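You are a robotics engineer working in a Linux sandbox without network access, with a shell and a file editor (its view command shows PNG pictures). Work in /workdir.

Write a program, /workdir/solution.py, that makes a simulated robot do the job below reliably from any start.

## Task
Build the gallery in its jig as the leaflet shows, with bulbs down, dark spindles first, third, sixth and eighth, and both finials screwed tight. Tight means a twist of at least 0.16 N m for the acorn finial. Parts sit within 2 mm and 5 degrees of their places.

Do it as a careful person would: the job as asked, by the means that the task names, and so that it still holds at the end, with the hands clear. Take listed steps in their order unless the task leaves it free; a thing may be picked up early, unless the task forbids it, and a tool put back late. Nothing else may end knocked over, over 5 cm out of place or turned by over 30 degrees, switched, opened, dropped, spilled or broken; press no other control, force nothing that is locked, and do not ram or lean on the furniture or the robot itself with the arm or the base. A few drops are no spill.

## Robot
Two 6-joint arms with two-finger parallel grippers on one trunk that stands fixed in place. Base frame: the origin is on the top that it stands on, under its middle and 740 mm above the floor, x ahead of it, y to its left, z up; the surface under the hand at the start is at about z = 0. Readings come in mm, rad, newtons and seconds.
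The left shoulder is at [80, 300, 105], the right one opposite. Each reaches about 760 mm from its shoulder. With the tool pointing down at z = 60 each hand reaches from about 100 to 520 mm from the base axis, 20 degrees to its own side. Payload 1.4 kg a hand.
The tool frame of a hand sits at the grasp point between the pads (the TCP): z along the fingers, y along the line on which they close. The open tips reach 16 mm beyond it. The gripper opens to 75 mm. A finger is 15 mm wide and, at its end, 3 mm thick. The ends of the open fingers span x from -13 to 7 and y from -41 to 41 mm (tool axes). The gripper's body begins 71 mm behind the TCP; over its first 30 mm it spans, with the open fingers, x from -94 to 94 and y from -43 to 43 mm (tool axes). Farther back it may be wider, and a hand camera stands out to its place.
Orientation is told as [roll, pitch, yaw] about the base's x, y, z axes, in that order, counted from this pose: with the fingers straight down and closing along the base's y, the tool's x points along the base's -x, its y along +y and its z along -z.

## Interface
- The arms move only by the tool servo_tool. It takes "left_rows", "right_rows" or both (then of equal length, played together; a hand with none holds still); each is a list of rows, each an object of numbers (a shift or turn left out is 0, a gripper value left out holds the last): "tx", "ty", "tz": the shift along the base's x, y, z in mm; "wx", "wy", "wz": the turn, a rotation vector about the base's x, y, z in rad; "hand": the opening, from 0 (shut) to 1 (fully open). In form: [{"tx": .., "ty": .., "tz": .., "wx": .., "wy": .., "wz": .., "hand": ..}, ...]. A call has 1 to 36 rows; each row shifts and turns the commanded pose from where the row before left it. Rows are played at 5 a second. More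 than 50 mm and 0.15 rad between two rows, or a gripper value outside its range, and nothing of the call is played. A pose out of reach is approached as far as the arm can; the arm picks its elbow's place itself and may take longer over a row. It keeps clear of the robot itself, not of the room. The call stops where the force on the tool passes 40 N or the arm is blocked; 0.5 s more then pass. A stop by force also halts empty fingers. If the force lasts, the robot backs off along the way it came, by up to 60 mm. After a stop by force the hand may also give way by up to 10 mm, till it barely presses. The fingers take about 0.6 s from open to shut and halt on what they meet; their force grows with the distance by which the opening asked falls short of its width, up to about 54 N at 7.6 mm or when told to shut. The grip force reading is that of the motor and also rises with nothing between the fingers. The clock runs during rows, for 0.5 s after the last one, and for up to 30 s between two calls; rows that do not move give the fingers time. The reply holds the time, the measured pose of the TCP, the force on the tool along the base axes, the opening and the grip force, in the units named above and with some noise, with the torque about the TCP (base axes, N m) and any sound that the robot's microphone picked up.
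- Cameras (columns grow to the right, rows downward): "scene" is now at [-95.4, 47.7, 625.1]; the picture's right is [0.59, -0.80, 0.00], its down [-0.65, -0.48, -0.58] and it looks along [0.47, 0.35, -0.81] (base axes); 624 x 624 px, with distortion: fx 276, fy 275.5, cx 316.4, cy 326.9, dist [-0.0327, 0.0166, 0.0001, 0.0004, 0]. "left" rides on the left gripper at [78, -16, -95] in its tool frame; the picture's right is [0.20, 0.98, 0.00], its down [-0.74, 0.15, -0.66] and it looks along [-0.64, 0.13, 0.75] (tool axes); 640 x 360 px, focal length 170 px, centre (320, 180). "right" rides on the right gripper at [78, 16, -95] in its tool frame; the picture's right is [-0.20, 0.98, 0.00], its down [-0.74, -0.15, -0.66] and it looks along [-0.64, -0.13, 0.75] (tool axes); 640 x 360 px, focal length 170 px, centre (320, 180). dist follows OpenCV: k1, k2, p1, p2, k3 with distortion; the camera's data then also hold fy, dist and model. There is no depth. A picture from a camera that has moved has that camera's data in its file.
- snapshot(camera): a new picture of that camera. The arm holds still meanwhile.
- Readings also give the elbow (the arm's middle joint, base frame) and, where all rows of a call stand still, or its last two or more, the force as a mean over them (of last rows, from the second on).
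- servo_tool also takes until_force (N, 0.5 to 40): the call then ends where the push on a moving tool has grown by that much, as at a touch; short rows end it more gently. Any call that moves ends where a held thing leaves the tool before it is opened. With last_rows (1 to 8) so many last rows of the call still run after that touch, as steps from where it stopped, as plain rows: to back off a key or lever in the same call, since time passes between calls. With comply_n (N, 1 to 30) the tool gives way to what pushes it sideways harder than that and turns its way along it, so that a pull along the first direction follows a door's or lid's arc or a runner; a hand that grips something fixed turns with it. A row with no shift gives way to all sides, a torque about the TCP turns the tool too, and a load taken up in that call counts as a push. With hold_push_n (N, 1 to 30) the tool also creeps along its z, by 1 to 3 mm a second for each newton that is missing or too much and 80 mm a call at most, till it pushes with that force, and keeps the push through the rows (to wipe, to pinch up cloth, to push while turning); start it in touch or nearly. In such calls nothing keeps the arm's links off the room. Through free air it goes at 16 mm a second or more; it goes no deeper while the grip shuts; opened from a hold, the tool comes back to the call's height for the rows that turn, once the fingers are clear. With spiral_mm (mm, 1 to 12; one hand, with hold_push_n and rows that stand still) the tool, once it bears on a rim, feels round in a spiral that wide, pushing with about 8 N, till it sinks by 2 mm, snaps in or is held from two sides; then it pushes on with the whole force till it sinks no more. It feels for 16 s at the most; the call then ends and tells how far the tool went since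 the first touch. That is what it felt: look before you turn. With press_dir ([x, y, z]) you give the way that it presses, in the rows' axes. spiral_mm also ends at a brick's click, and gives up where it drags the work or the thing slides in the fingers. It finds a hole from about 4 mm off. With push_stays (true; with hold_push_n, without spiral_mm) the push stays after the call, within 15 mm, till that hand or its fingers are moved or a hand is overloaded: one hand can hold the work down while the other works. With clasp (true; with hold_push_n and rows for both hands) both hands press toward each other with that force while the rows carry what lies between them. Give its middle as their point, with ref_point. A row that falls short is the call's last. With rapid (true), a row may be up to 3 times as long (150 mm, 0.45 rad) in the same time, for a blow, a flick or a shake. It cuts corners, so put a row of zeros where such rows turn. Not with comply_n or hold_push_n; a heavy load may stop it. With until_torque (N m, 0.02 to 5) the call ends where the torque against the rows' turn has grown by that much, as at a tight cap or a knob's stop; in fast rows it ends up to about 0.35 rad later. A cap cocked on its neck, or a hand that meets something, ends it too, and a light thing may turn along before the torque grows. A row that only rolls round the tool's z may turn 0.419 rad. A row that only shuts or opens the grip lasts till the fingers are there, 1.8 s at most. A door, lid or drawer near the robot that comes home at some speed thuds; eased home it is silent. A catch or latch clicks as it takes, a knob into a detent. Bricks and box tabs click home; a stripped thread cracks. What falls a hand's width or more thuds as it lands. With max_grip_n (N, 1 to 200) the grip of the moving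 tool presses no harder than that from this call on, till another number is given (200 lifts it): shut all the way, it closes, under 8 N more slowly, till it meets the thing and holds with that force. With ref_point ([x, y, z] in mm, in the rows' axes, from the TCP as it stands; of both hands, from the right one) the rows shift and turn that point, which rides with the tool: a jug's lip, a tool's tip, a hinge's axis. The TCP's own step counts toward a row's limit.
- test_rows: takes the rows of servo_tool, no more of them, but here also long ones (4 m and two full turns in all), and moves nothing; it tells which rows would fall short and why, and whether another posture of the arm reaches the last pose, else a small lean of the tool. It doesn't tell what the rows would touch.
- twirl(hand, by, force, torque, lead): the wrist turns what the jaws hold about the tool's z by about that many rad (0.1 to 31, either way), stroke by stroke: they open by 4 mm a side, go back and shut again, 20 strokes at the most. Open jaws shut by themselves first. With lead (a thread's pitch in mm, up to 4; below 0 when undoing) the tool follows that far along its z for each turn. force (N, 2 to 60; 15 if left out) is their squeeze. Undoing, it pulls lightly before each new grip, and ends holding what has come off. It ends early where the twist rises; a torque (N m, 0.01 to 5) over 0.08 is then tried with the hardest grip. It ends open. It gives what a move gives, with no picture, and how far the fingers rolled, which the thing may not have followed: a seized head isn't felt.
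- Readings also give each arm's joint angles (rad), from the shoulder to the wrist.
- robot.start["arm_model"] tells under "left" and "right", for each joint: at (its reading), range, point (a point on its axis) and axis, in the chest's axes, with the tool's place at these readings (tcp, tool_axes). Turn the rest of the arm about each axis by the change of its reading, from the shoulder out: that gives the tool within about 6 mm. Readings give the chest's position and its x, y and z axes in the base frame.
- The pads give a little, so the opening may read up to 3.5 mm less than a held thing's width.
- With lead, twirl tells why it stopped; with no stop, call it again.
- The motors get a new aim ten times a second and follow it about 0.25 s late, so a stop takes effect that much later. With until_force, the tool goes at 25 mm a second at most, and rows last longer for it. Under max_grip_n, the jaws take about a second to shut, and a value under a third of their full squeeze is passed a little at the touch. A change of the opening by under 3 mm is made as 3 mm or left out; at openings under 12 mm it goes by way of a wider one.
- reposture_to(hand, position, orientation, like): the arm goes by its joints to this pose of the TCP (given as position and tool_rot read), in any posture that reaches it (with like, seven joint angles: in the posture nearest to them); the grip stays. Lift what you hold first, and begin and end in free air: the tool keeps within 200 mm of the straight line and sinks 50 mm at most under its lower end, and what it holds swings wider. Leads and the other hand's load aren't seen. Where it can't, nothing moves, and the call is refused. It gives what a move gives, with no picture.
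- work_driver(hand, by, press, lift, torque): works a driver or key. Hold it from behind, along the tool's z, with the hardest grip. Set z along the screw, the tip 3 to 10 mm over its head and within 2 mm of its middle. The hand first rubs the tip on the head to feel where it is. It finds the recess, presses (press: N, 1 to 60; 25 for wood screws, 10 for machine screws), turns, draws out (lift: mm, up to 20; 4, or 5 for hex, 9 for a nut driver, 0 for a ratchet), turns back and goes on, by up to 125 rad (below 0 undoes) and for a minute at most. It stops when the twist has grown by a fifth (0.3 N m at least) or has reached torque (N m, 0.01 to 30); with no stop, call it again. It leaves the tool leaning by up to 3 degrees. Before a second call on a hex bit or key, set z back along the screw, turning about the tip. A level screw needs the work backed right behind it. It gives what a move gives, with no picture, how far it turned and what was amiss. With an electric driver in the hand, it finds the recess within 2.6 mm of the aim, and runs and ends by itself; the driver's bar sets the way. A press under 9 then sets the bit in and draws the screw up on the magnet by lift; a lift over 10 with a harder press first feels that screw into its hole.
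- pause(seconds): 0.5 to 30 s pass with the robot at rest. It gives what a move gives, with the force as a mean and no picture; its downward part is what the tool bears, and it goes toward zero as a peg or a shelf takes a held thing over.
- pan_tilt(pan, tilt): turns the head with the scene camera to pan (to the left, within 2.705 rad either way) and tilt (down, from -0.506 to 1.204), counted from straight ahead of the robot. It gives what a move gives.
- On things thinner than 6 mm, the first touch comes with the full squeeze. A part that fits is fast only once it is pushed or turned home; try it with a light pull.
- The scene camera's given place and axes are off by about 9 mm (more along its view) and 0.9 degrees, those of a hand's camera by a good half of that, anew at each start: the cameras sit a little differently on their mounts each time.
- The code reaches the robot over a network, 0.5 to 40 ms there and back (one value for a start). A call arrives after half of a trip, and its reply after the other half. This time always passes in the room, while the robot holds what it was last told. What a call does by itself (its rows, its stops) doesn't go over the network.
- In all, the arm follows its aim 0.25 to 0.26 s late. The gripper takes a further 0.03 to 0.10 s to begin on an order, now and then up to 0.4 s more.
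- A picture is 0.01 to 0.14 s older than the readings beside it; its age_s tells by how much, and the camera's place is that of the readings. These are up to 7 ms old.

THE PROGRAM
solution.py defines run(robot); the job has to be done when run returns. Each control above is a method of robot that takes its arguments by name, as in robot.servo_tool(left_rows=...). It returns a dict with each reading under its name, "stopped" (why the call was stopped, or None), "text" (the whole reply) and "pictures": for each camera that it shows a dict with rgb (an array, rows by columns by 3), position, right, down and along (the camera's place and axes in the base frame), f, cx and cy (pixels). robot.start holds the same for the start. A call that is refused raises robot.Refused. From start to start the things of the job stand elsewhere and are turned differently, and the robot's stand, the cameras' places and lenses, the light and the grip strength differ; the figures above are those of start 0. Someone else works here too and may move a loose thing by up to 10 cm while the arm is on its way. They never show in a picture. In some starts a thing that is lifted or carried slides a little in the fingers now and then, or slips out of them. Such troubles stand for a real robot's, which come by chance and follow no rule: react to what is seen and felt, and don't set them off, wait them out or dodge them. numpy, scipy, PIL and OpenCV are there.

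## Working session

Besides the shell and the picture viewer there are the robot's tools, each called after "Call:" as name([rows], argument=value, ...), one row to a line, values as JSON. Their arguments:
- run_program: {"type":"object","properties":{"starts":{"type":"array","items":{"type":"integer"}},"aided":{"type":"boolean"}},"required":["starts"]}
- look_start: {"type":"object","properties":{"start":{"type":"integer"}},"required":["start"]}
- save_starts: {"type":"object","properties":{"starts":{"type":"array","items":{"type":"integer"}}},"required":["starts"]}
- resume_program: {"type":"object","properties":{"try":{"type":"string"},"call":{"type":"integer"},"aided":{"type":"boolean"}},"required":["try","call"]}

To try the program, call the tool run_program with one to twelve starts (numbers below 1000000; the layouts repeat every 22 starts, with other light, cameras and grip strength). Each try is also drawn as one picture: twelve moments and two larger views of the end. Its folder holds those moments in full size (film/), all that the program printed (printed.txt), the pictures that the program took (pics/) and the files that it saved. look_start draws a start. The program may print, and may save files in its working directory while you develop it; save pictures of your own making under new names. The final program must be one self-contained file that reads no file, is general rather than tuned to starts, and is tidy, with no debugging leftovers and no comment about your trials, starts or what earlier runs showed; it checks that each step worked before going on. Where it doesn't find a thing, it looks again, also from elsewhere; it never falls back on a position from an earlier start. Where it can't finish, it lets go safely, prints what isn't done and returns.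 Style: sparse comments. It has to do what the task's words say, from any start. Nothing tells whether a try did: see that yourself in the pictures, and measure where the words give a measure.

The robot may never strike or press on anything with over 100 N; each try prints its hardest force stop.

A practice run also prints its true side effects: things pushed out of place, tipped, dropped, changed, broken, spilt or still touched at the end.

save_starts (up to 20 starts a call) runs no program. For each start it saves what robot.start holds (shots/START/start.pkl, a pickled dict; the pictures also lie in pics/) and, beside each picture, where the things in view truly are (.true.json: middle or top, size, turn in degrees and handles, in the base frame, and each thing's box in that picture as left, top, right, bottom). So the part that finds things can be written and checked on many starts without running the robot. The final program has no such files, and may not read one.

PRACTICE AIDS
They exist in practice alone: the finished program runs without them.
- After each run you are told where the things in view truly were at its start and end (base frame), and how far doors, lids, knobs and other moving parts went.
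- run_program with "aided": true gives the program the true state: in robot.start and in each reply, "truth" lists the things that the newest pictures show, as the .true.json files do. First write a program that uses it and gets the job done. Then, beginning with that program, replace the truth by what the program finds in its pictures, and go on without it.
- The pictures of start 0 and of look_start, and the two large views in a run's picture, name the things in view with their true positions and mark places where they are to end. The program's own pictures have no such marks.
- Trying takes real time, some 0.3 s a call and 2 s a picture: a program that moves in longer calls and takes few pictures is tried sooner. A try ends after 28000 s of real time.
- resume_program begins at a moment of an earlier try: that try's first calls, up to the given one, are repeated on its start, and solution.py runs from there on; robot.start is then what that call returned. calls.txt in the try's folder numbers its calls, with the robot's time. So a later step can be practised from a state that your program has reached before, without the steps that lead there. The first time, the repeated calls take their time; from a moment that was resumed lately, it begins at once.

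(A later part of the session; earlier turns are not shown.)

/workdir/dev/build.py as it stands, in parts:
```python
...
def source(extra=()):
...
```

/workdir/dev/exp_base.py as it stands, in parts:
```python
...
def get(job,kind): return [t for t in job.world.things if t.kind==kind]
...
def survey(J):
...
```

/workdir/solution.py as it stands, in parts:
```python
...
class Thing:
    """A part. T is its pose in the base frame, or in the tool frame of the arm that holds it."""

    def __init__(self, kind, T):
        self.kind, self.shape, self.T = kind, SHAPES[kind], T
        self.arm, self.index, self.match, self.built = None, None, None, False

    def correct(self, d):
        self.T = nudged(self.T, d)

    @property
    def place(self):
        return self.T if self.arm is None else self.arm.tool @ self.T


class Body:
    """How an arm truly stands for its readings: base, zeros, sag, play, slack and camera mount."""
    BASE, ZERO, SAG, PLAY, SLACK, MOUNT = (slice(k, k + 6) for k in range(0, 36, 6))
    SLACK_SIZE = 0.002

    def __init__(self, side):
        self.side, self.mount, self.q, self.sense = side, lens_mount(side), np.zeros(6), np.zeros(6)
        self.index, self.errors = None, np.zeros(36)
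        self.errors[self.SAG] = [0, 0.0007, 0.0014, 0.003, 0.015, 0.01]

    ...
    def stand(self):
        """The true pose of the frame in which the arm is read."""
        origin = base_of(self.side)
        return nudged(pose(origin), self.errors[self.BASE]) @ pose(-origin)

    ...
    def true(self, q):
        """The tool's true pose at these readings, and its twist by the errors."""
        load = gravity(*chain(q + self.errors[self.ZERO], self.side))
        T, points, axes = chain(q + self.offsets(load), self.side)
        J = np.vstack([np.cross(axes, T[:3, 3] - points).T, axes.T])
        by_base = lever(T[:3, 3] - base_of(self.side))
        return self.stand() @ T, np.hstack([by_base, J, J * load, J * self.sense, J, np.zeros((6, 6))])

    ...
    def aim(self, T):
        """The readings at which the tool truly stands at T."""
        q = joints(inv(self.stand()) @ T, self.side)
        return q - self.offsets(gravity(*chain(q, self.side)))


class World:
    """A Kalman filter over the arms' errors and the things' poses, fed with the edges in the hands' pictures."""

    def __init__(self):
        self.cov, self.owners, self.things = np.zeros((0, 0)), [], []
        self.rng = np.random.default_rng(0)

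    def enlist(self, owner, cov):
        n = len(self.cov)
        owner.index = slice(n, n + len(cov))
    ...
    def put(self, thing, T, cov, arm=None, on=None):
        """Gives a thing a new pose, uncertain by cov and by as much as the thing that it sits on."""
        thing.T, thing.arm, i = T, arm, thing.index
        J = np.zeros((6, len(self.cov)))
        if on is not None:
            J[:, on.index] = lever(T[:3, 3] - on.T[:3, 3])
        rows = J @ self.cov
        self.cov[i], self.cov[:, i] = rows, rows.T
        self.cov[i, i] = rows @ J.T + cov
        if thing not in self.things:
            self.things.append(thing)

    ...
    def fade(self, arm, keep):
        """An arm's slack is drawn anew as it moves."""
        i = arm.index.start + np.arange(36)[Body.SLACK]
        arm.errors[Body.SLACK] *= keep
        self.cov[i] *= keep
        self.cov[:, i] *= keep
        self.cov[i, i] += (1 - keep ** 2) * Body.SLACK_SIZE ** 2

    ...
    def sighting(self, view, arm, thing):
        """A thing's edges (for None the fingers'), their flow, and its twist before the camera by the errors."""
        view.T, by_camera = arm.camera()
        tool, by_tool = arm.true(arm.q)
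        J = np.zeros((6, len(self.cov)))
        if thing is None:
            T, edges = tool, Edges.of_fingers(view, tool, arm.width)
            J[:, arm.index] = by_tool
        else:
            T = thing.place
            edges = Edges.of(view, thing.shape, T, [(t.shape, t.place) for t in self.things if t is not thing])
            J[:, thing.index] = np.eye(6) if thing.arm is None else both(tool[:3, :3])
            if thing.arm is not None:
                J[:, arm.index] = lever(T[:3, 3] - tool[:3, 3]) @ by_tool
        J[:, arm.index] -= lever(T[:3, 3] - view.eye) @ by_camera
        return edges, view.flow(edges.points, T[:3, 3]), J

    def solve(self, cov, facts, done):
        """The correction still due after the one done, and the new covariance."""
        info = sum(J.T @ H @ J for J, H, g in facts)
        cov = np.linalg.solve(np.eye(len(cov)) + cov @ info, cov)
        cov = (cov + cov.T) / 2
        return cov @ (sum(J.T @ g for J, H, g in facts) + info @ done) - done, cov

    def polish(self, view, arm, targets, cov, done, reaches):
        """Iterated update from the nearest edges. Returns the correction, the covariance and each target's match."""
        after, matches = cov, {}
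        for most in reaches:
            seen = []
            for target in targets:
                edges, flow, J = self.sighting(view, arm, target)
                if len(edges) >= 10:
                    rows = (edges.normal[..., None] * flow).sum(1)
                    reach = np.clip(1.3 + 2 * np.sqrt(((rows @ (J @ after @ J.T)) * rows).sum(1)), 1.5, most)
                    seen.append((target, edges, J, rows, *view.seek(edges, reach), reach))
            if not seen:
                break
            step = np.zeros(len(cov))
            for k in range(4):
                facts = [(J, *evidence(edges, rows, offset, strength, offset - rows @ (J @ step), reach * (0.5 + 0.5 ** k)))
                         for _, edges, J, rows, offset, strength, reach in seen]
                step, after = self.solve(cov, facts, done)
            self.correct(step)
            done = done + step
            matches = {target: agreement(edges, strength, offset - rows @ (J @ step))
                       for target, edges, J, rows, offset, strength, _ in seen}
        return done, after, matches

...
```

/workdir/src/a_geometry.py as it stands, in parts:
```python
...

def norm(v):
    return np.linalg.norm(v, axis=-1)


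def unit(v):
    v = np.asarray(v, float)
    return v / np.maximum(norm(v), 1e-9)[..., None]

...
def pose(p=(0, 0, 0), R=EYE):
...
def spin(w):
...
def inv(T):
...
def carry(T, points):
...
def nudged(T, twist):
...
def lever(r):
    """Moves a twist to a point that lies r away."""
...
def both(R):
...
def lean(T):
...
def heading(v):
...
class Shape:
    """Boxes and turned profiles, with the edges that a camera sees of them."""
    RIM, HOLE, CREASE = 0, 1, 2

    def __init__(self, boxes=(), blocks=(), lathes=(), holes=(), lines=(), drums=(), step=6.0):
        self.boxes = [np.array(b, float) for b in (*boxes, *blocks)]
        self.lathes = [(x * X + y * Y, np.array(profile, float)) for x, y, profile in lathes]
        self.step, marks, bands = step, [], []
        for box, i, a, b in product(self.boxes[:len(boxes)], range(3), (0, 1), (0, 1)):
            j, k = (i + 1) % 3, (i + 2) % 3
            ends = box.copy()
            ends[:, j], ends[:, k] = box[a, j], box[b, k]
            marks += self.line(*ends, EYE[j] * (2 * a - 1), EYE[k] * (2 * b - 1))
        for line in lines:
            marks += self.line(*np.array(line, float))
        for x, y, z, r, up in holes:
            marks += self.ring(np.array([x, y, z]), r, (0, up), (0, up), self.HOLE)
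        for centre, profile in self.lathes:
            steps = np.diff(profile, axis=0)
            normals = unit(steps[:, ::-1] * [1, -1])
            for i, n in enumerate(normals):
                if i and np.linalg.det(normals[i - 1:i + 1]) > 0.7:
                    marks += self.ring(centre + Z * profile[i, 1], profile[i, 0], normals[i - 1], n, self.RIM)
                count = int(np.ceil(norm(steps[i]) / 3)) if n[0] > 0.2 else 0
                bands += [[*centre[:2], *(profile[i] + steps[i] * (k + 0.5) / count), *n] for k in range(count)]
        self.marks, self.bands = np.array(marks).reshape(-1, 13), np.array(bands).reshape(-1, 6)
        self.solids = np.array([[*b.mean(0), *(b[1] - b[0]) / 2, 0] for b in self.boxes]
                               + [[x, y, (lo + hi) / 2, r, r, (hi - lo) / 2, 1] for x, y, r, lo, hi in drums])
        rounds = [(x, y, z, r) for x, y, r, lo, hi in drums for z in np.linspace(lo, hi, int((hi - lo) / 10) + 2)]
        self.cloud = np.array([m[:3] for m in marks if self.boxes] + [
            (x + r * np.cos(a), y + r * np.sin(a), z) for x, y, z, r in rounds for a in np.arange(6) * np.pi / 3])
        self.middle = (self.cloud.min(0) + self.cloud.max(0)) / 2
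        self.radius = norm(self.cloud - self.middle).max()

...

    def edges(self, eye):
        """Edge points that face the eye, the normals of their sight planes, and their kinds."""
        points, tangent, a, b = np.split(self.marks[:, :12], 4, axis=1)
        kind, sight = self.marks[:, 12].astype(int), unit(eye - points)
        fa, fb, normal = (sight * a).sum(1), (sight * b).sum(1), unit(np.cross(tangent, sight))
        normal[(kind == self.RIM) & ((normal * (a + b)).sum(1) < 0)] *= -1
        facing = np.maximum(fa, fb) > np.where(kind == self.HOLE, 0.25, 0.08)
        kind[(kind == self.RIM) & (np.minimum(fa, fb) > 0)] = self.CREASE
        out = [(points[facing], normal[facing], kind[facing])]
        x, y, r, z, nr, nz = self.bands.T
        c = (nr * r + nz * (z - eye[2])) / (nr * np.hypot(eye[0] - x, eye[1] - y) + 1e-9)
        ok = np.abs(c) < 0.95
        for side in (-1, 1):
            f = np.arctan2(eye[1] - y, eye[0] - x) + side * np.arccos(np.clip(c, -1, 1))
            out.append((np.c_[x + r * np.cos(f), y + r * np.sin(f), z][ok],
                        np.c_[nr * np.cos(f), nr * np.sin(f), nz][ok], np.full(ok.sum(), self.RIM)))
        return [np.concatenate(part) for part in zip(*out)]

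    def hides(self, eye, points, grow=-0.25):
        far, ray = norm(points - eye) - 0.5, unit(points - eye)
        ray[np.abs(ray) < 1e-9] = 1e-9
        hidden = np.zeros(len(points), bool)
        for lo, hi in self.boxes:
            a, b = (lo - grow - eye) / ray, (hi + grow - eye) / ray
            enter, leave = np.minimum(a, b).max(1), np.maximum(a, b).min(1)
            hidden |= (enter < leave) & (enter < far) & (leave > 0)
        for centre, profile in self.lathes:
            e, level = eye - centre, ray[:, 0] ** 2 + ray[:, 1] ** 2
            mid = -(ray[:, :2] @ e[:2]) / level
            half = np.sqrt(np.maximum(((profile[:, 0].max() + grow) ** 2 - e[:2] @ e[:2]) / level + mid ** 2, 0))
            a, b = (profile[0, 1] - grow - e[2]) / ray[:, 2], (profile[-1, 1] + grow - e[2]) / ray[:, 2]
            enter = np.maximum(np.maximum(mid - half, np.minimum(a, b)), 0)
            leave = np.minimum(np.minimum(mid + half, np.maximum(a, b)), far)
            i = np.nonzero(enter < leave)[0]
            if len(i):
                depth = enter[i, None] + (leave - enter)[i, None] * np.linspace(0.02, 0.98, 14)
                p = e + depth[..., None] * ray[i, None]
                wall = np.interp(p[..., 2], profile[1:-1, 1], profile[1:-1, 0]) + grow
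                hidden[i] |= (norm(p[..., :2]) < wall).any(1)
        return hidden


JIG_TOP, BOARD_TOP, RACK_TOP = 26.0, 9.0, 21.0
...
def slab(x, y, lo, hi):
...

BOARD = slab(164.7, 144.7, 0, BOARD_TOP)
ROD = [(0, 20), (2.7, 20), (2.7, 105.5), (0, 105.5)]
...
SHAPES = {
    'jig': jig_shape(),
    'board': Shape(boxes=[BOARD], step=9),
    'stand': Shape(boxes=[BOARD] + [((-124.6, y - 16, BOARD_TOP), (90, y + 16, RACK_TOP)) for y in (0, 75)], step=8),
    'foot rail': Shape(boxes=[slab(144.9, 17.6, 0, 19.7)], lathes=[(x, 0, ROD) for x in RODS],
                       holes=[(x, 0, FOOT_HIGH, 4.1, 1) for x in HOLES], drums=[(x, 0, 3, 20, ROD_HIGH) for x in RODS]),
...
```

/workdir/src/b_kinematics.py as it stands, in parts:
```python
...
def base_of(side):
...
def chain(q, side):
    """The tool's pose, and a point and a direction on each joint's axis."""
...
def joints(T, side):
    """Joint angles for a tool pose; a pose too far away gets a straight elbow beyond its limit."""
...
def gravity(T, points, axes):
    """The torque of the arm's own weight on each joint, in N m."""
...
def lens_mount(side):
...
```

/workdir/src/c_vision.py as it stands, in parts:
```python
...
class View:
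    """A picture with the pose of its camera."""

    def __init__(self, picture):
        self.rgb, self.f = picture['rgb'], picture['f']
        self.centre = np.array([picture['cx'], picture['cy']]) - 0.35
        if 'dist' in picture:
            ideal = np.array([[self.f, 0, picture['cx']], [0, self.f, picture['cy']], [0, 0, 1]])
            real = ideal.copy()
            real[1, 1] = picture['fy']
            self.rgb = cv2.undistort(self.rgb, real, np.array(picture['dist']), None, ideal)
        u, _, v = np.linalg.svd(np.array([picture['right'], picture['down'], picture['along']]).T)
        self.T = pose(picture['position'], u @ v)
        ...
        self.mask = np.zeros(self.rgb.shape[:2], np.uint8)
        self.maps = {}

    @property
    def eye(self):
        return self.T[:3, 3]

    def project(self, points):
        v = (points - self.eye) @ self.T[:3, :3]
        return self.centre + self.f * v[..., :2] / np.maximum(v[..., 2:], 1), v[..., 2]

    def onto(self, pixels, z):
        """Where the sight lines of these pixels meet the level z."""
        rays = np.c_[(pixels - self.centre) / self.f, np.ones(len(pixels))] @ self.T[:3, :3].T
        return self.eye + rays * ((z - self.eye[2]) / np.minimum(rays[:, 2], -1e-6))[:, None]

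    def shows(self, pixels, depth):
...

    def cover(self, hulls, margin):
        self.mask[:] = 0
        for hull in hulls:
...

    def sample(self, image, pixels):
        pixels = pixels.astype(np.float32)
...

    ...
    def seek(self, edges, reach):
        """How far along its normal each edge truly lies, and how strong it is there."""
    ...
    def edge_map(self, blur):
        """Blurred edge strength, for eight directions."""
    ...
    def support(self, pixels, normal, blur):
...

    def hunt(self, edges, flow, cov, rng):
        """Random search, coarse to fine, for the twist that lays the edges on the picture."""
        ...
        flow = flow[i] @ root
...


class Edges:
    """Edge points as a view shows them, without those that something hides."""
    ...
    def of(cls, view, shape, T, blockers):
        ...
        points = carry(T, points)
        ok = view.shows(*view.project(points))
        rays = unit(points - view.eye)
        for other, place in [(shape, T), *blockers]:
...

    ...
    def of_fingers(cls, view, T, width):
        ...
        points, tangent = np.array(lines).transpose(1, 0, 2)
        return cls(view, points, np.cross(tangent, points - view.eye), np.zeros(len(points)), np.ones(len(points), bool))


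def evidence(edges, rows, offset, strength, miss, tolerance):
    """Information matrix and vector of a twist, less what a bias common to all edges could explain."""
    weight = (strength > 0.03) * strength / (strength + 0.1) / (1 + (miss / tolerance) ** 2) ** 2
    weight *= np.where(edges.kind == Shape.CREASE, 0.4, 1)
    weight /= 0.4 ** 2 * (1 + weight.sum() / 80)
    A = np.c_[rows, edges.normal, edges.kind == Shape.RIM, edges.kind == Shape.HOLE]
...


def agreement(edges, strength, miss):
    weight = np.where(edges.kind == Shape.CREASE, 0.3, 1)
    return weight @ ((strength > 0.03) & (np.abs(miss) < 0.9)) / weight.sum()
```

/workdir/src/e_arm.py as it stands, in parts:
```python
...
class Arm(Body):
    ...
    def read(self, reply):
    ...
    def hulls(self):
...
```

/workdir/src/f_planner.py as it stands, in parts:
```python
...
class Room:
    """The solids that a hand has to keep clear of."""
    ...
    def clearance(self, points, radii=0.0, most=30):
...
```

View /tmp/m.png

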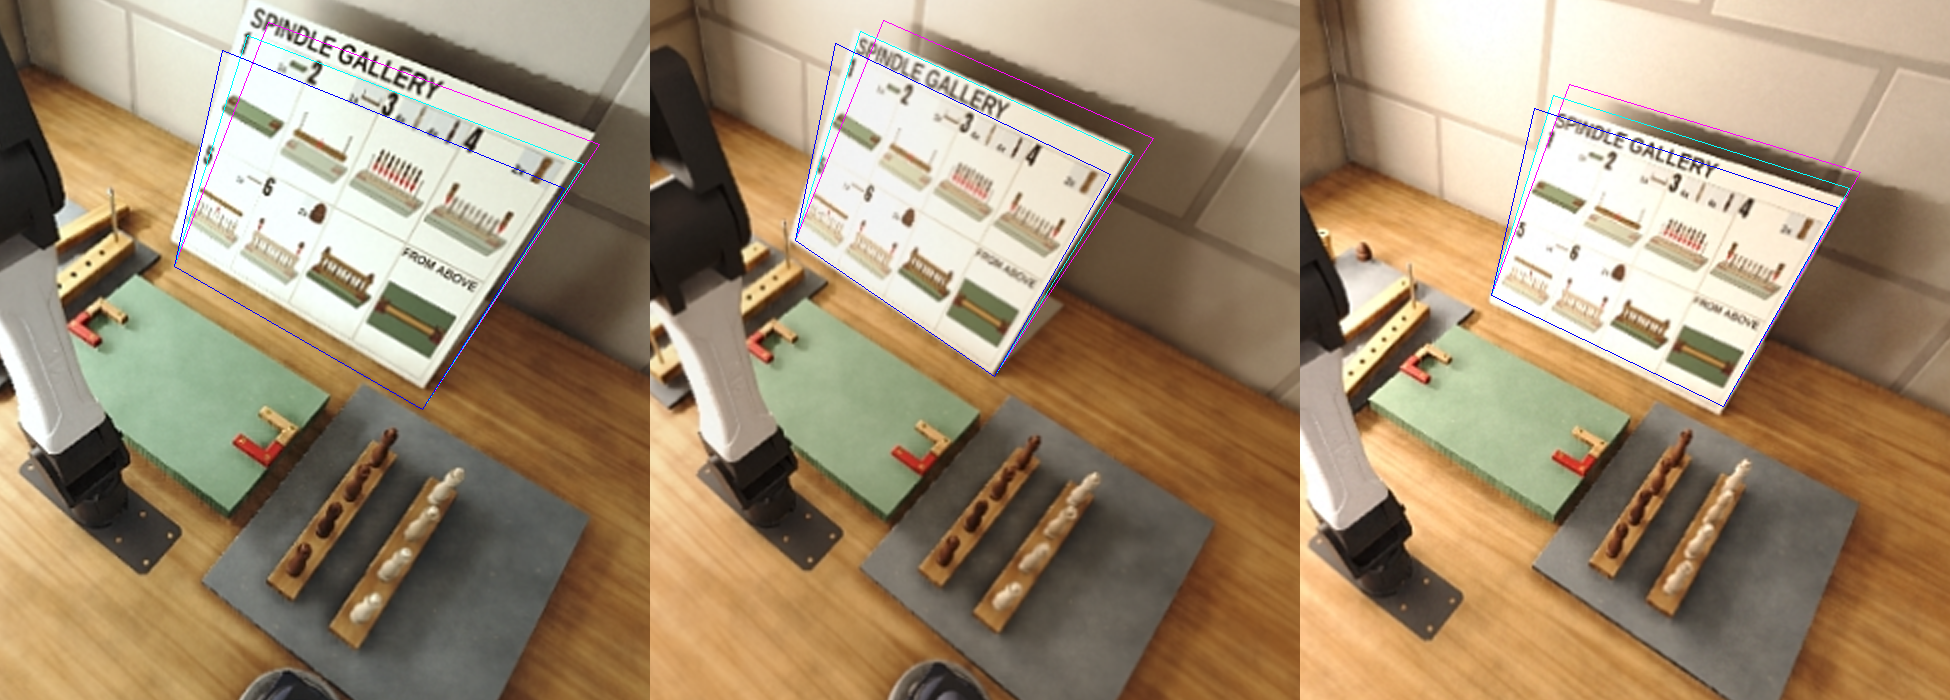

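```bash
cd /workdir && cp -r src /tmp/src_old && python - <<'EOF'
import re
def sub(path,old,new,count=1):
    s=open(path).read(); assert old in s,(path,old); open(path,'w').write(s.replace(old,new,count))
g='src/a_geometry.py'
s=open(g).read()
a=s.index('    def edges(self, eye):'); b=s.index('    def hides(')
s=s[:a]+'''    def edges(self, eye, every=1):
        """For one eye or many: edge points, the normals of their sight planes, and their kinds."""
        eye, marks = eye[..., None, :], self.marks[::every].astype(eye.dtype)
        points, tangent, a, b = np.split(marks[:, :12], 4, axis=1)
        sight, rim = unit(eye - points), marks[:, 12] == self.RIM
        fa, fb, normal = dot(sight, a), dot(sight, b), unit(np.cross(tangent, sight))
        normal[rim & (dot(normal, a + b) < 0)] *= -1
        kind = np.where(rim & (np.minimum(fa, fb) > 0), self.CREASE, marks[:, 12].astype(int))
        kind[np.maximum(fa, fb) < np.where(rim, 0.08, 0.25)] = self.UNSEEN
        out = [(points + 0 * sight, normal, kind)]
        x, y, r, z, nr, nz = self.bands[::every].astype(eye.dtype).T
        ex, ey, ez = eye[..., 0] - x, eye[..., 1] - y, eye[..., 2] - z
        c = (nr * r - nz * ez) / (nr * np.hypot(ex, ey) + 1e-9)
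        for side in (-1, 1):
            f = np.arctan2(ey, ex) + side * np.arccos(np.clip(c, -1, 1))
            u, v = np.cos(f), np.sin(f)
            out.append((np.stack([x + r * u, y + r * v, z + 0 * f], -1), np.stack([nr * u, nr * v, nz + 0 * f], -1),
                        np.where(np.abs(c) < 0.95, self.RIM, self.UNSEEN)))
        return [np.concatenate(part, eye.ndim - 2) for part in zip(*out)]

'''+s[b:]
open(g,'w').write(s)
sub(g,'''def norm(v):
    return np.linalg.norm(v, axis=-1)


def unit(v):
    v = np.asarray(v, float)
    return''','''def dot(a, b):
    return np.einsum('...i,...i', a, b)


def norm(v):
    return np.sqrt(dot(v, v))


def unit(v):
    return''')
sub(g,'''    RIM, HOLE, CREASE = 0, 1, 2

    def __init__(self, boxes=(), blocks=(), lathes=(), holes=(), lines=(), drums=(), step=6.0):''','''    RIM, HOLE, CREASE, UNSEEN = range(4)
    WEIGHT = np.array([1, 1, 0.35, 0], np.float32)

    def __init__(self, boxes=(), blocks=(), lathes=(), holes=(), lines=(), drums=(), bulk=(), step=6.0):''')
sub(g,'''        self.solids = np.array([[*b.mean(0), *(b[1] - b[0]) / 2, 0] for b in self.boxes]''','''        self.solids = np.array([[*b.mean(0), *(b[1] - b[0]) / 2, 0] for b in self.boxes + list(np.array(bulk))]''')
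sub(g,'''[m[:3] for m in marks if self.boxes] + [''','''[m[:3] for m in marks] + [''')
sub(g,'''BOARD = slab(''','''def leaflet_shape():
    corners = np.array([(-210, -96, 2), (210, -96, 2), (210, 42, 264), (-210, 42, 264)], float)
    face = unit(np.cross(X, corners[2] - corners[1]))
    lines = [(a, b, face, 0.1 * unit(np.cross(b - a, face)) - face) for a, b in zip(corners, np.roll(corners, -1, 0))]
    return Shape(lines=lines, bulk=[((-212, 23 * k - 98, 0), (212, 96, 44 * k + 46)) for k in range(6)], step=9)


BOARD = slab(''')
sub(g,"""    'board': Shape""","""    'leaflet': leaflet_shape(),
    'board': Shape""")
v='src/c_vision.py'
sub(v,'''    """A picture with the pose of its camera."""

    def __init__(self, picture):
        self.rgb, self.f = picture['rgb'], picture['f']''','''    """A picture with the pose of its camera, and the state of the arm that took it."""

    def __init__(self, picture, arm=None):
        self.rgb, self.f, self.arm = picture['rgb'], picture['f'], arm''')
sub(v,'''        self.maps = {}

''','''        self.maps = {}
        if arm is not None:
            self.state = joints(self.T @ inv(arm.mount), arm.side), arm.sense, arm.width

''')
sub(v,'''        v = (points - self.eye) @ self.T[:3, :3]
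        return self.centre + self.f * v[..., :2] / np.maximum(v[..., 2:], 1), v[..., 2]

    def onto(self, pixels, z):
        """Where the sight lines of these pixels meet the level z."""
        rays = np.c_[(pixels - self.centre) / self.f, np.ones(len(pixels))] @ self.T[:3, :3].T
        return self.eye + rays * ((z - self.eye[2]) / np.minimum(rays[:, 2], -1e-6))[:, None]
''','''        v = (points - self.eye) @ self.T[:3, :3]
        return self.centre + self.f * v[..., :2] / np.maximum(v[..., 2:], 1), v[..., 2]
''')
s=open(v).read(); a=s.index('    def cover('); b=s.index('    def sample(')
s=s[:a]+'''    def paint(self, image, hull, value):
        pixels, depth = self.project(hull)
        if depth.max() > 5:
            cv2.fillConvexPoly(image, cv2.convexHull(np.clip(pixels, -9e3, 9e3).round().astype(np.int32)), value)

    def cover(self, hulls, margin):
        """Masks these convex bodies out."""
        self.mask[:], self.maps = 0, {}
        for hull in hulls:
            self.paint(self.mask, hull, 1)
        self.mask = cv2.dilate(self.mask, np.ones((2 * margin + 1,) * 2, np.uint8))

'''+s[b:]
s=s.replace('''    def hunt(self''','''    def merit(self, shape, poses, blur, every):
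        """The support for a shape's edges at each of many poses, and the weight of the edges in view."""
        out = np.zeros((2, len(poses)))
        pixels, depth = self.project(poses[:, :3, 3])
        beyond = (np.abs(pixels - self.centre) - self.centre).max(1) * depth / self.f
        for i in np.array_split(np.nonzero((depth > 20) & (beyond < shape.radius))[0], len(poses) // 3000 + 1):
            local = (inv(self.T) @ poses[i]).astype(np.float32)
            R, p = local[:, :3, :3], local[:, None, :3, 3]
            points, normal, kind = shape.edges(-(p @ R)[:, 0], every)
            points, normal = points @ R.transpose(0, 2, 1) + p, normal @ R.transpose(0, 2, 1)
            pixels = self.centre + self.f * points[..., :2] / np.maximum(points[..., 2:], 1)
            weight = self.shows(pixels, points[..., 2]) * Shape.WEIGHT[kind]
            out[:, i] = dot(weight, self.support(pixels, normal, blur)), weight.sum(1)
        return out * every / shape.count

    def hunt(self''')
s=s.replace('''        ok = view.shows(*view.project(points))
''','''        ok = view.shows(*view.project(points)) & (kind != Shape.UNSEEN)
''')
s=s.replace("np.zeros(len(points)), np.ones(len(points), bool))","np.zeros(len(points), int), np.ones(len(points), bool))")
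s=s.replace("    weight *= np.where(edges.kind == Shape.CREASE, 0.4, 1)\n","    weight *= Shape.WEIGHT[edges.kind]\n").replace("    weight = np.where(edges.kind == Shape.CREASE, 0.3, 1)\n","    weight = Shape.WEIGHT[edges.kind]\n")
open(v,'w').write(s)
sub(g,"        self.middle = (self.cloud","        self.count = len(marks) + 2 * len(bands)\n        self.middle = (self.cloud")
EOF
cat > src/d_world.py <<'EOF'
# ---------------------------------------------------------------- what is known of arms and things

SEEN = 0.6


def doubt(xy, z, tilt, yaw):
    return np.diag(np.array([xy, xy, z, tilt, tilt, yaw]) ** 2)


class Thing:
    """A part. T is its pose in the base frame, or in the tool frame of the arm that holds it."""

    def __init__(self, kind):
        self.kind, self.shape, self.T = kind, SHAPES[kind], None
        self.arm, self.index, self.match, self.seat, self.dark = None, None, None, None, None

    def correct(self, d):
        if self.T is not None:
            self.T = nudged(self.T, d)

    @property
    def place(self):
        return self.T if self.arm is None else self.arm.tool @ self.T

    @property
    def middle(self):
        return carry(self.place, self.shape.middle)


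class Body:
    """How an arm truly stands for its readings: base, zeros, sag, play, slack and camera mount."""
    BASE, ZERO, SAG, PLAY, SLACK, MOUNT = (slice(k, k + 6) for k in range(0, 36, 6))
    SLACK_SIZE = 0.002

    def __init__(self, side):
        self.side, self.mount, self.q, self.sense = side, lens_mount(side), np.zeros(6), np.zeros(6)
        self.index, self.errors = None, np.zeros(36)
        self.errors[self.SAG] = [0, 0.0007, 0.0014, 0.003, 0.015, 0.01]

    def prior(self):
        free = float(self.side < 0)
        return np.diag(np.r_[8 * free + 0.01, 8 * free + 0.01, 4, 0.012, 0.02, 1e-5, 0.03 * free + 1e-5, [0.025] * 5,
                             1e-5, 0.0005, 0.0008, 0.003, 0.012, 0.015, 0.002, [0.0007] * 5, [self.SLACK_SIZE] * 6,
                             3.5, 3.5, 3.5, 0.007, 0.007, 0.007] ** 2)

    def correct(self, d):
        self.errors = self.errors + d

    def stand(self):
        """The true pose of the frame in which the arm is read."""
        origin = base_of(self.side)
        return nudged(pose(origin), self.errors[self.BASE]) @ pose(-origin)

    def offsets(self, load):
        e = self.errors
        return e[self.ZERO] + e[self.SAG] * load + e[self.PLAY] * self.sense + e[self.SLACK]

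    def true(self, q):
        """The tool's true pose at these readings, and its twist by the errors."""
        load = gravity(*chain(q + self.errors[self.ZERO], self.side))
        T, points, axes = chain(q + self.offsets(load), self.side)
        J = np.vstack([np.cross(axes, T[:3, 3] - points).T, axes.T])
        by_base = lever(T[:3, 3] - base_of(self.side))
        return self.stand() @ T, np.hstack([by_base, J, J * load, J * self.sense, J, np.zeros((6, 6))])

    @property
    def tool(self):
        return self.true(self.q)[0]

    def camera(self):
        T, J = self.true(self.q)
        C = T @ nudged(self.mount, self.errors[self.MOUNT])
        J = lever(C[:3, 3] - T[:3, 3]) @ J
        J[:, self.MOUNT] = both(T[:3, :3])
        return C, J

    def aim(self, T):
        """The readings at which the tool truly stands at T."""
        q = joints(inv(self.stand()) @ T, self.side)
        return q - self.offsets(gravity(*chain(q, self.side)))


class World:
    """A Kalman filter over the arms' errors and the things' poses, fed with the edges in the hands' pictures."""

    def __init__(self):
        self.cov, self.owners = np.zeros((0, 0)), []
        self.rng = np.random.default_rng(0)

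    @property
    def things(self):
        """The things whose place is known."""
        return [owner for owner in self.owners if isinstance(owner, Thing) and owner.T is not None]

    def enlist(self, owner, cov=np.zeros((6, 6))):
        n = len(self.cov)
        owner.index = slice(n, n + len(cov))
        self.cov = np.pad(self.cov, (0, len(cov)))
        self.cov[owner.index, owner.index] = cov
        self.owners.append(owner)
        return owner

    def remember(self):
        return self.cov.copy(), [dict(vars(owner)) for owner in self.owners]

    def recall(self, memory):
        self.cov = memory[0].copy()
        for owner, state in zip(self.owners, memory[1]):
            vars(owner).update(state)

    def put(self, thing, T, cov, arm=None, on=None):
        """Gives a thing a new pose, uncertain by cov and by as much as the thing that it sits on."""
        thing.T, thing.arm, i = T, arm, thing.index
        J = np.zeros((6, len(self.cov)))
        if on is not None:
            J[:, on.index] = lever(T[:3, 3] - on.T[:3, 3])
        rows = J @ self.cov
        self.cov[i], self.cov[:, i] = rows, rows.T
        self.cov[i, i] = rows @ J.T + cov

    def loosen(self, thing, cov):
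        self.cov[thing.index, thing.index] += cov

    def fade(self, arm, keep):
        """An arm's slack is drawn anew as it moves."""
        i = arm.index.start + np.arange(36)[Body.SLACK]
        arm.errors = arm.errors.copy()
        arm.errors[Body.SLACK] *= keep
        self.cov[i] *= keep
        self.cov[:, i] *= keep
        self.cov[i, i] += (1 - keep ** 2) * Body.SLACK_SIZE ** 2

    def correct(self, d):
        for owner in self.owners:
            owner.correct(d[owner.index])

    def sighting(self, view, thing):
        """A thing's edges (for None the fingers'), their flow, and its twist before the camera by the errors."""
        arm = view.arm
        view.T, by_camera = arm.camera()
        tool, by_tool = arm.true(arm.q)
        J = np.zeros((6, len(self.cov)))
        if thing is None:
            T, edges = tool, Edges.of_fingers(view, tool, arm.width)
            J[:, arm.index] = by_tool
        else:
            T = thing.place
            edges = Edges.of(view, thing.shape, T, [(t.shape, t.place) for t in self.things if t is not thing])
            J[:, thing.index] = np.eye(6) if thing.arm is None else both(tool[:3, :3])
            if thing.arm is not None:
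                J[:, arm.index] = lever(T[:3, 3] - tool[:3, 3]) @ by_tool
        J[:, arm.index] -= lever(T[:3, 3] - view.eye) @ by_camera
        return edges, view.flow(edges.points, T[:3, 3]), J

    def solve(self, cov, facts, done):
        """The correction still due after the one done, and the new covariance."""
        info = sum(J.T @ H @ J for J, H, g in facts)
        cov = np.linalg.solve(np.eye(len(cov)) + cov @ info, cov)
        cov = (cov + cov.T) / 2
        return cov @ (sum(J.T @ g for J, H, g in facts) + info @ done) - done, cov

    def polish(self, view, targets, cov, done, reaches):
        """Iterated update from the nearest edges. Returns the correction, the covariance and each target's match."""
        after, matches = cov, {}
        for most in reaches:
            seen = []
            for target in targets:
                edges, flow, J = self.sighting(view, target)
                if len(edges) >= 10:
                    rows = (edges.normal[..., None] * flow).sum(1)
                    reach = np.clip(1.3 + 2 * np.sqrt(dot(rows @ (J @ after @ J.T), rows)), 1.5, most)
                    seen.append((target, edges, J, rows, *view.seek(edges, reach), reach))
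            if not seen:
                break
            step = np.zeros(len(cov))
            for k in range(4):
                facts = [(J, *evidence(edges, rows, offset, strength, offset - rows @ (J @ step), reach * (0.5 + 0.5 ** k)))
                         for _, edges, J, rows, offset, strength, reach in seen]
                step, after = self.solve(cov, facts, done)
            self.correct(step)
            done = done + step
            matches = {target: agreement(edges, strength, offset - rows @ (J @ step))
                       for target, edges, J, rows, offset, strength, _ in seen}
        return done, after, matches

    def absorb(self, view, targets):
        """Takes in what a picture shows of the targets. Returns for each one in view its match and the share in view."""
        arm = view.arm
        blur = np.sqrt(np.diag(self.cov)[arm.index][Body.MOUNT][:3].max())
        view.T = arm.camera()[0]
        view.cover([carry(arm.tool, hull) for hull in arm.hulls()], 2 + int(blur * 1.5))
        sizes = {t: len(self.sighting(view, t)[0]) for t in targets}
        done, cov, matches, good = np.zeros(len(self.cov)), self.cov, {}, []
        for target in sorted((t for t in targets if sizes[t] >= 10), key=lambda t: (t is not None, -sizes[t])):
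            edges, flow, J = self.sighting(view, target)
            if len(edges) < 10:
                continue
            C, start = J @ cov @ J.T, np.zeros(len(cov))
            if ((flow @ C) * flow).sum((1, 2)).mean() > 1.5 ** 2:
                start = cov @ J.T @ np.linalg.solve(C + 1e-12 * np.eye(6), view.hunt(edges, flow, C, self.rng))
                self.correct(start)
            step, after, match = self.polish(view, [target], cov, start, (3, 2))
            matches[target] = match.get(target, 0)
            if matches[target] > (0.72 if start.any() else SEEN):
                good.append(target)
                done, cov = done + step, after
            else:
                self.correct(-step)
        done, self.cov, final = self.polish(view, good, self.cov, done, (1.6, 1.6))
        matches.update(final)
        view.T = arm.camera()[0]
        return {t: (match, sizes[t] / t.shape.count) for t, match in matches.items() if t is not None}

    def review(self, view, targets):
        """Absorbs an earlier picture."""
        arm = view.arm
        now = arm.q, arm.sense, arm.width
        arm.q, arm.sense, arm.width = view.state
        self.fade(arm, 0)
        seen = self.absorb(view, targets)
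        self.fade(arm, 0)
        arm.q, arm.sense, arm.width = now
        return seen


EOF
cat > src/g_search.py <<'EOF'
# ---------------------------------------------------------------- finding things

LEVELS = {'board': BOARD_TOP, 'stand': BOARD_TOP, 'jig': JIG_TOP}
SMALL = ('spindle', 'post', 'finial')


def lying(tilt, radius, middle):
    return pose(Z * radius) @ spin(Y * tilt) @ pose(Z * -middle)


RESTS = {'spindle': [np.eye(4), lying(1.57, 8, 39)], 'post': [np.eye(4), lying(1.57, 11.7, 30)],
         'finial': [np.eye(4), lying(1.57, 13.7, 14), lying(1.91, 12.9, 14)]}


def level(things, points):
    """The height of the table, or of the board or jig on it, under these points."""
    z = np.zeros(len(points))
    for thing in things:
        if thing.kind in LEVELS:
            inside = np.abs(carry(inv(thing.T), points * [1, 1, 0]))[:, :2] < thing.shape.boxes[0][1, :2]
            z[inside.all(1)] = LEVELS[thing.kind]
    return z


def corners(T, solid, grow=0.0):
    if solid[6]:
        offsets = [(np.cos(a), np.sin(a), z) for a in np.arange(8) * np.pi / 4 for z in (-1, 1)]
    else:
        offsets = list(product((-1, 1), repeat=3))
    return carry(T, solid[:3] + (solid[3:6] + grow) * np.array(offsets))


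def mask_known(view, things):
    """Hides the known things from a search, but not what stands on them."""
    known = np.zeros_like(view.mask)
    for thing in sorted(things, key=lambda t: t.kind not in LEVELS):
        for k, solid in enumerate(thing.shape.solids):
            view.paint(known, corners(thing.T, solid, 2.5), 1)
            if k == 0 and thing.kind in LEVELS:
                view.paint(known, corners(thing.T, solid, -3)[1::2] + 3 * Z, 0)
    view.mask, view.maps = view.mask | known, {}


def lively(views, points):
    """How strongly edges of all directions gather at these points."""
    got, seen = 0, 0
    for view in views:
        pixels, depth = view.project(points)
        weight = view.shows(pixels, depth)
        layers = view.edge_map(5)
        x, y = np.where(weight, pixels.T + 0.5, 0).astype(int)
        got, seen = got + weight * np.sort(layers[:, y, x], 0)[:5].mean(0), seen + weight
    return got / (seen + 0.7)


def search(kind, views, things, points, rng):
    """The poses at rest near these points at which a shape's edges best fit the views, the best first."""
    shape, rests, room = SHAPES[kind], np.array(RESTS.get(kind, [np.eye(4)])), Room([(t.shape, t.T) for t in things])
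    small = kind in SMALL
    if small:
        points = points + Z * (level(things, points) + 15)[:, None]
        points = points[np.argsort(-lively(views, points))[:500]]

    def posed(rows):
        x, y, yaw, rest = rows.T
        T = np.tile(np.eye(4), (len(rows), 1, 1))
        T[:, :2, :2] = np.moveaxis([[np.cos(yaw), -np.sin(yaw)], [np.sin(yaw), np.cos(yaw)]], 2, 0)
        T[:, :3, 3] = np.c_[x, y, level(things, rows[:, :3]) * (small or 'rail' in kind)]
        return T @ rests[rest.astype(int)]

    def merit(rows, blur, edges):
        poses, every = posed(rows), max(1, shape.count // edges)
        got, seen = sum(view.merit(shape, poses, blur, every) for view in views)
        return got / (seen + 0.06 * len(views) ** 0.5 + 0.1)

    def free(T):
        inner = shape.middle + (shape.cloud[::3] - shape.middle) * 0.8
        return room.clearance(carry(T, inner)) > -1

    count = 30000 if small else int(np.clip(len(points) * 4, 15000, 100000))
    rows = np.c_[rng.choice(points, count)[:, :2] + rng.normal(size=(count, 2)) * (9 if small else 3),
                 rng.uniform(-np.pi, np.pi, count), rng.integers(len(rests), size=count)]
    rows = rows[np.argsort(-merit(rows, 3 if small else 5, 45))]
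    for keep, blur, mm in ((400, 3, 7), (200, 3, 5), (100, 2, 4), (50, 2, 3), (30, 1, 1.5), (20, 1, 1), (20, 1, 0.6)):
        rows = rows[:3 * keep]
        cells = np.c_[rows[:, :2] // 12, rows[:, 2] // 0.3 * (not small), rows[:, 3]]
        rows = rows[np.sort(np.unique(cells, axis=0, return_index=True)[1])][:keep]
        steps = rng.normal(size=(len(rows), 24, 4)) * [mm, mm, mm / shape.radius, 0] * rng.choice((0.4, 1, 3), (24, 1))
        steps[:, 0] = 0
        tries = rows[:, None] + steps
        merits = merit(tries.reshape(-1, 4), blur, 70 if keep > 50 else 200).reshape(len(rows), -1)
        order = np.argsort(-merits.max(1))
        rows = tries[order, merits.argmax(1)[order]]
    return [(m, T) for m, T in zip(merits.max(1)[order], posed(rows)) if free(T)]


EOF
cat > dev/det.py <<'EOF'
import sys; sys.path.insert(0,'/workdir/dev'); import build,pickle,glob,os
os.environ['OMP_NUM_THREADS']='1'; os.environ['OPENBLAS_NUM_THREADS']='1'
exec(build.source(['/workdir/dev/devlib.py'])); cv2.setNumThreads(1)
class R0:
    def __init__(s): s.start=pickle.load(open('/workdir/shots/0/start.pkl','rb'))
def load(st):
    d=pickle.load(open(glob.glob(f'/workdir/runs/02[23]_start{st+44}/survey.pkl')[0],'rb')); truth={}
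    for tr in d['truths']:
        for t in tr:
            if 'yaw' in t: truth[t['name'],tuple(t['centre'])]=t
    return d,list(truth.values())
def nearest(truth,kind,T):
    word={'stand':'right gallery','board':'left gallery'}.get(kind,kind); c=carry(T,SHAPES[kind].middle)
    L=[t for t in truth if word in t['name']]
    if not L: return 'no truth',None
    t=min(L,key=lambda t:norm(np.array(t['centre'][:2])-c[:2])); e=c-t['centre']
    return 'err %4.0f %4.0f %4.0f tilt %3.0f/%3.0f'%(*e,np.degrees(lean(T)),t['tilt'])+('' if kind in SMALL else ' yaw %.1f'%((np.degrees(heading(T[:3,0]))-t['yaw']+(90 if kind in('stand','board') else 0)+90)%180-90)),t
GRID=np.array([(x,y,0.) for x in np.arange(-20,740,6) for y in np.arange(-370,930,6)])
if __name__=='__main__':
  for st in map(int,sys.argv[1:]):
    d,truth=load(st); scene=View(d['scene']); rng=np.random.default_rng(0); things=[]
    for kind in('jig','stand','leaflet'):
        t0=time.time(); res=search(kind,[scene],things,GRID,rng); m,T=res[0]; other=[m2 for m2,T2 in res if norm(T2[:3,3]-T[:3,3])>25]
        print(st,kind,'%.2f'%m,'next %.2f'%max(other+[0]),nearest(truth,kind,T)[0],'%.1fs'%(time.time()-t0))
        t=Thing(kind); t.T=T; things.append(t)
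EOF
python dev/det.py 0 1 2 5
```

```text
0 jig 0.34 next 0.22 err   11   -1   -1 tilt   0/  0 yaw -0.7 1.2s
0 stand 0.38 next 0.23 err    8   -2   -0 tilt   0/  0 yaw -0.4 1.0s
0 leaflet 0.35 next 0.32 err  -10   -5    0 tilt   0/  0 yaw 0.2 1.2s
1 jig 0.38 next 0.22 err   -5   10   -1 tilt   0/  0 yaw 0.3 1.1s
1 stand 0.39 next 0.24 err   -2    7   -0 tilt   0/  0 yaw 0.6 1.0s
1 leaflet 0.38 next 0.35 err  -29    9    0 tilt   0/  0 yaw 1.4 1.2s
2 jig 0.35 next 0.22 err    2   -8   -1 tilt   0/  0 yaw -1.0 1.1s
2 stand 0.32 next 0.26 err   -3  -15   -0 tilt   0/  0 yaw -1.0 0.9s
2 leaflet 0.34 next 0.33 no truth 1.1s
5 jig 0.27 next 0.20 err   23   22   -1 tilt   0/  0 yaw -1.4 1.1s
5 stand 0.27 next 0.21 err   12   12   -0 tilt   0/  0 yaw -0.7 0.9s
5 leaflet 0.32 next 0.31 err   57   14    0 tilt   0/  0 yaw -1.5 1.1s
```

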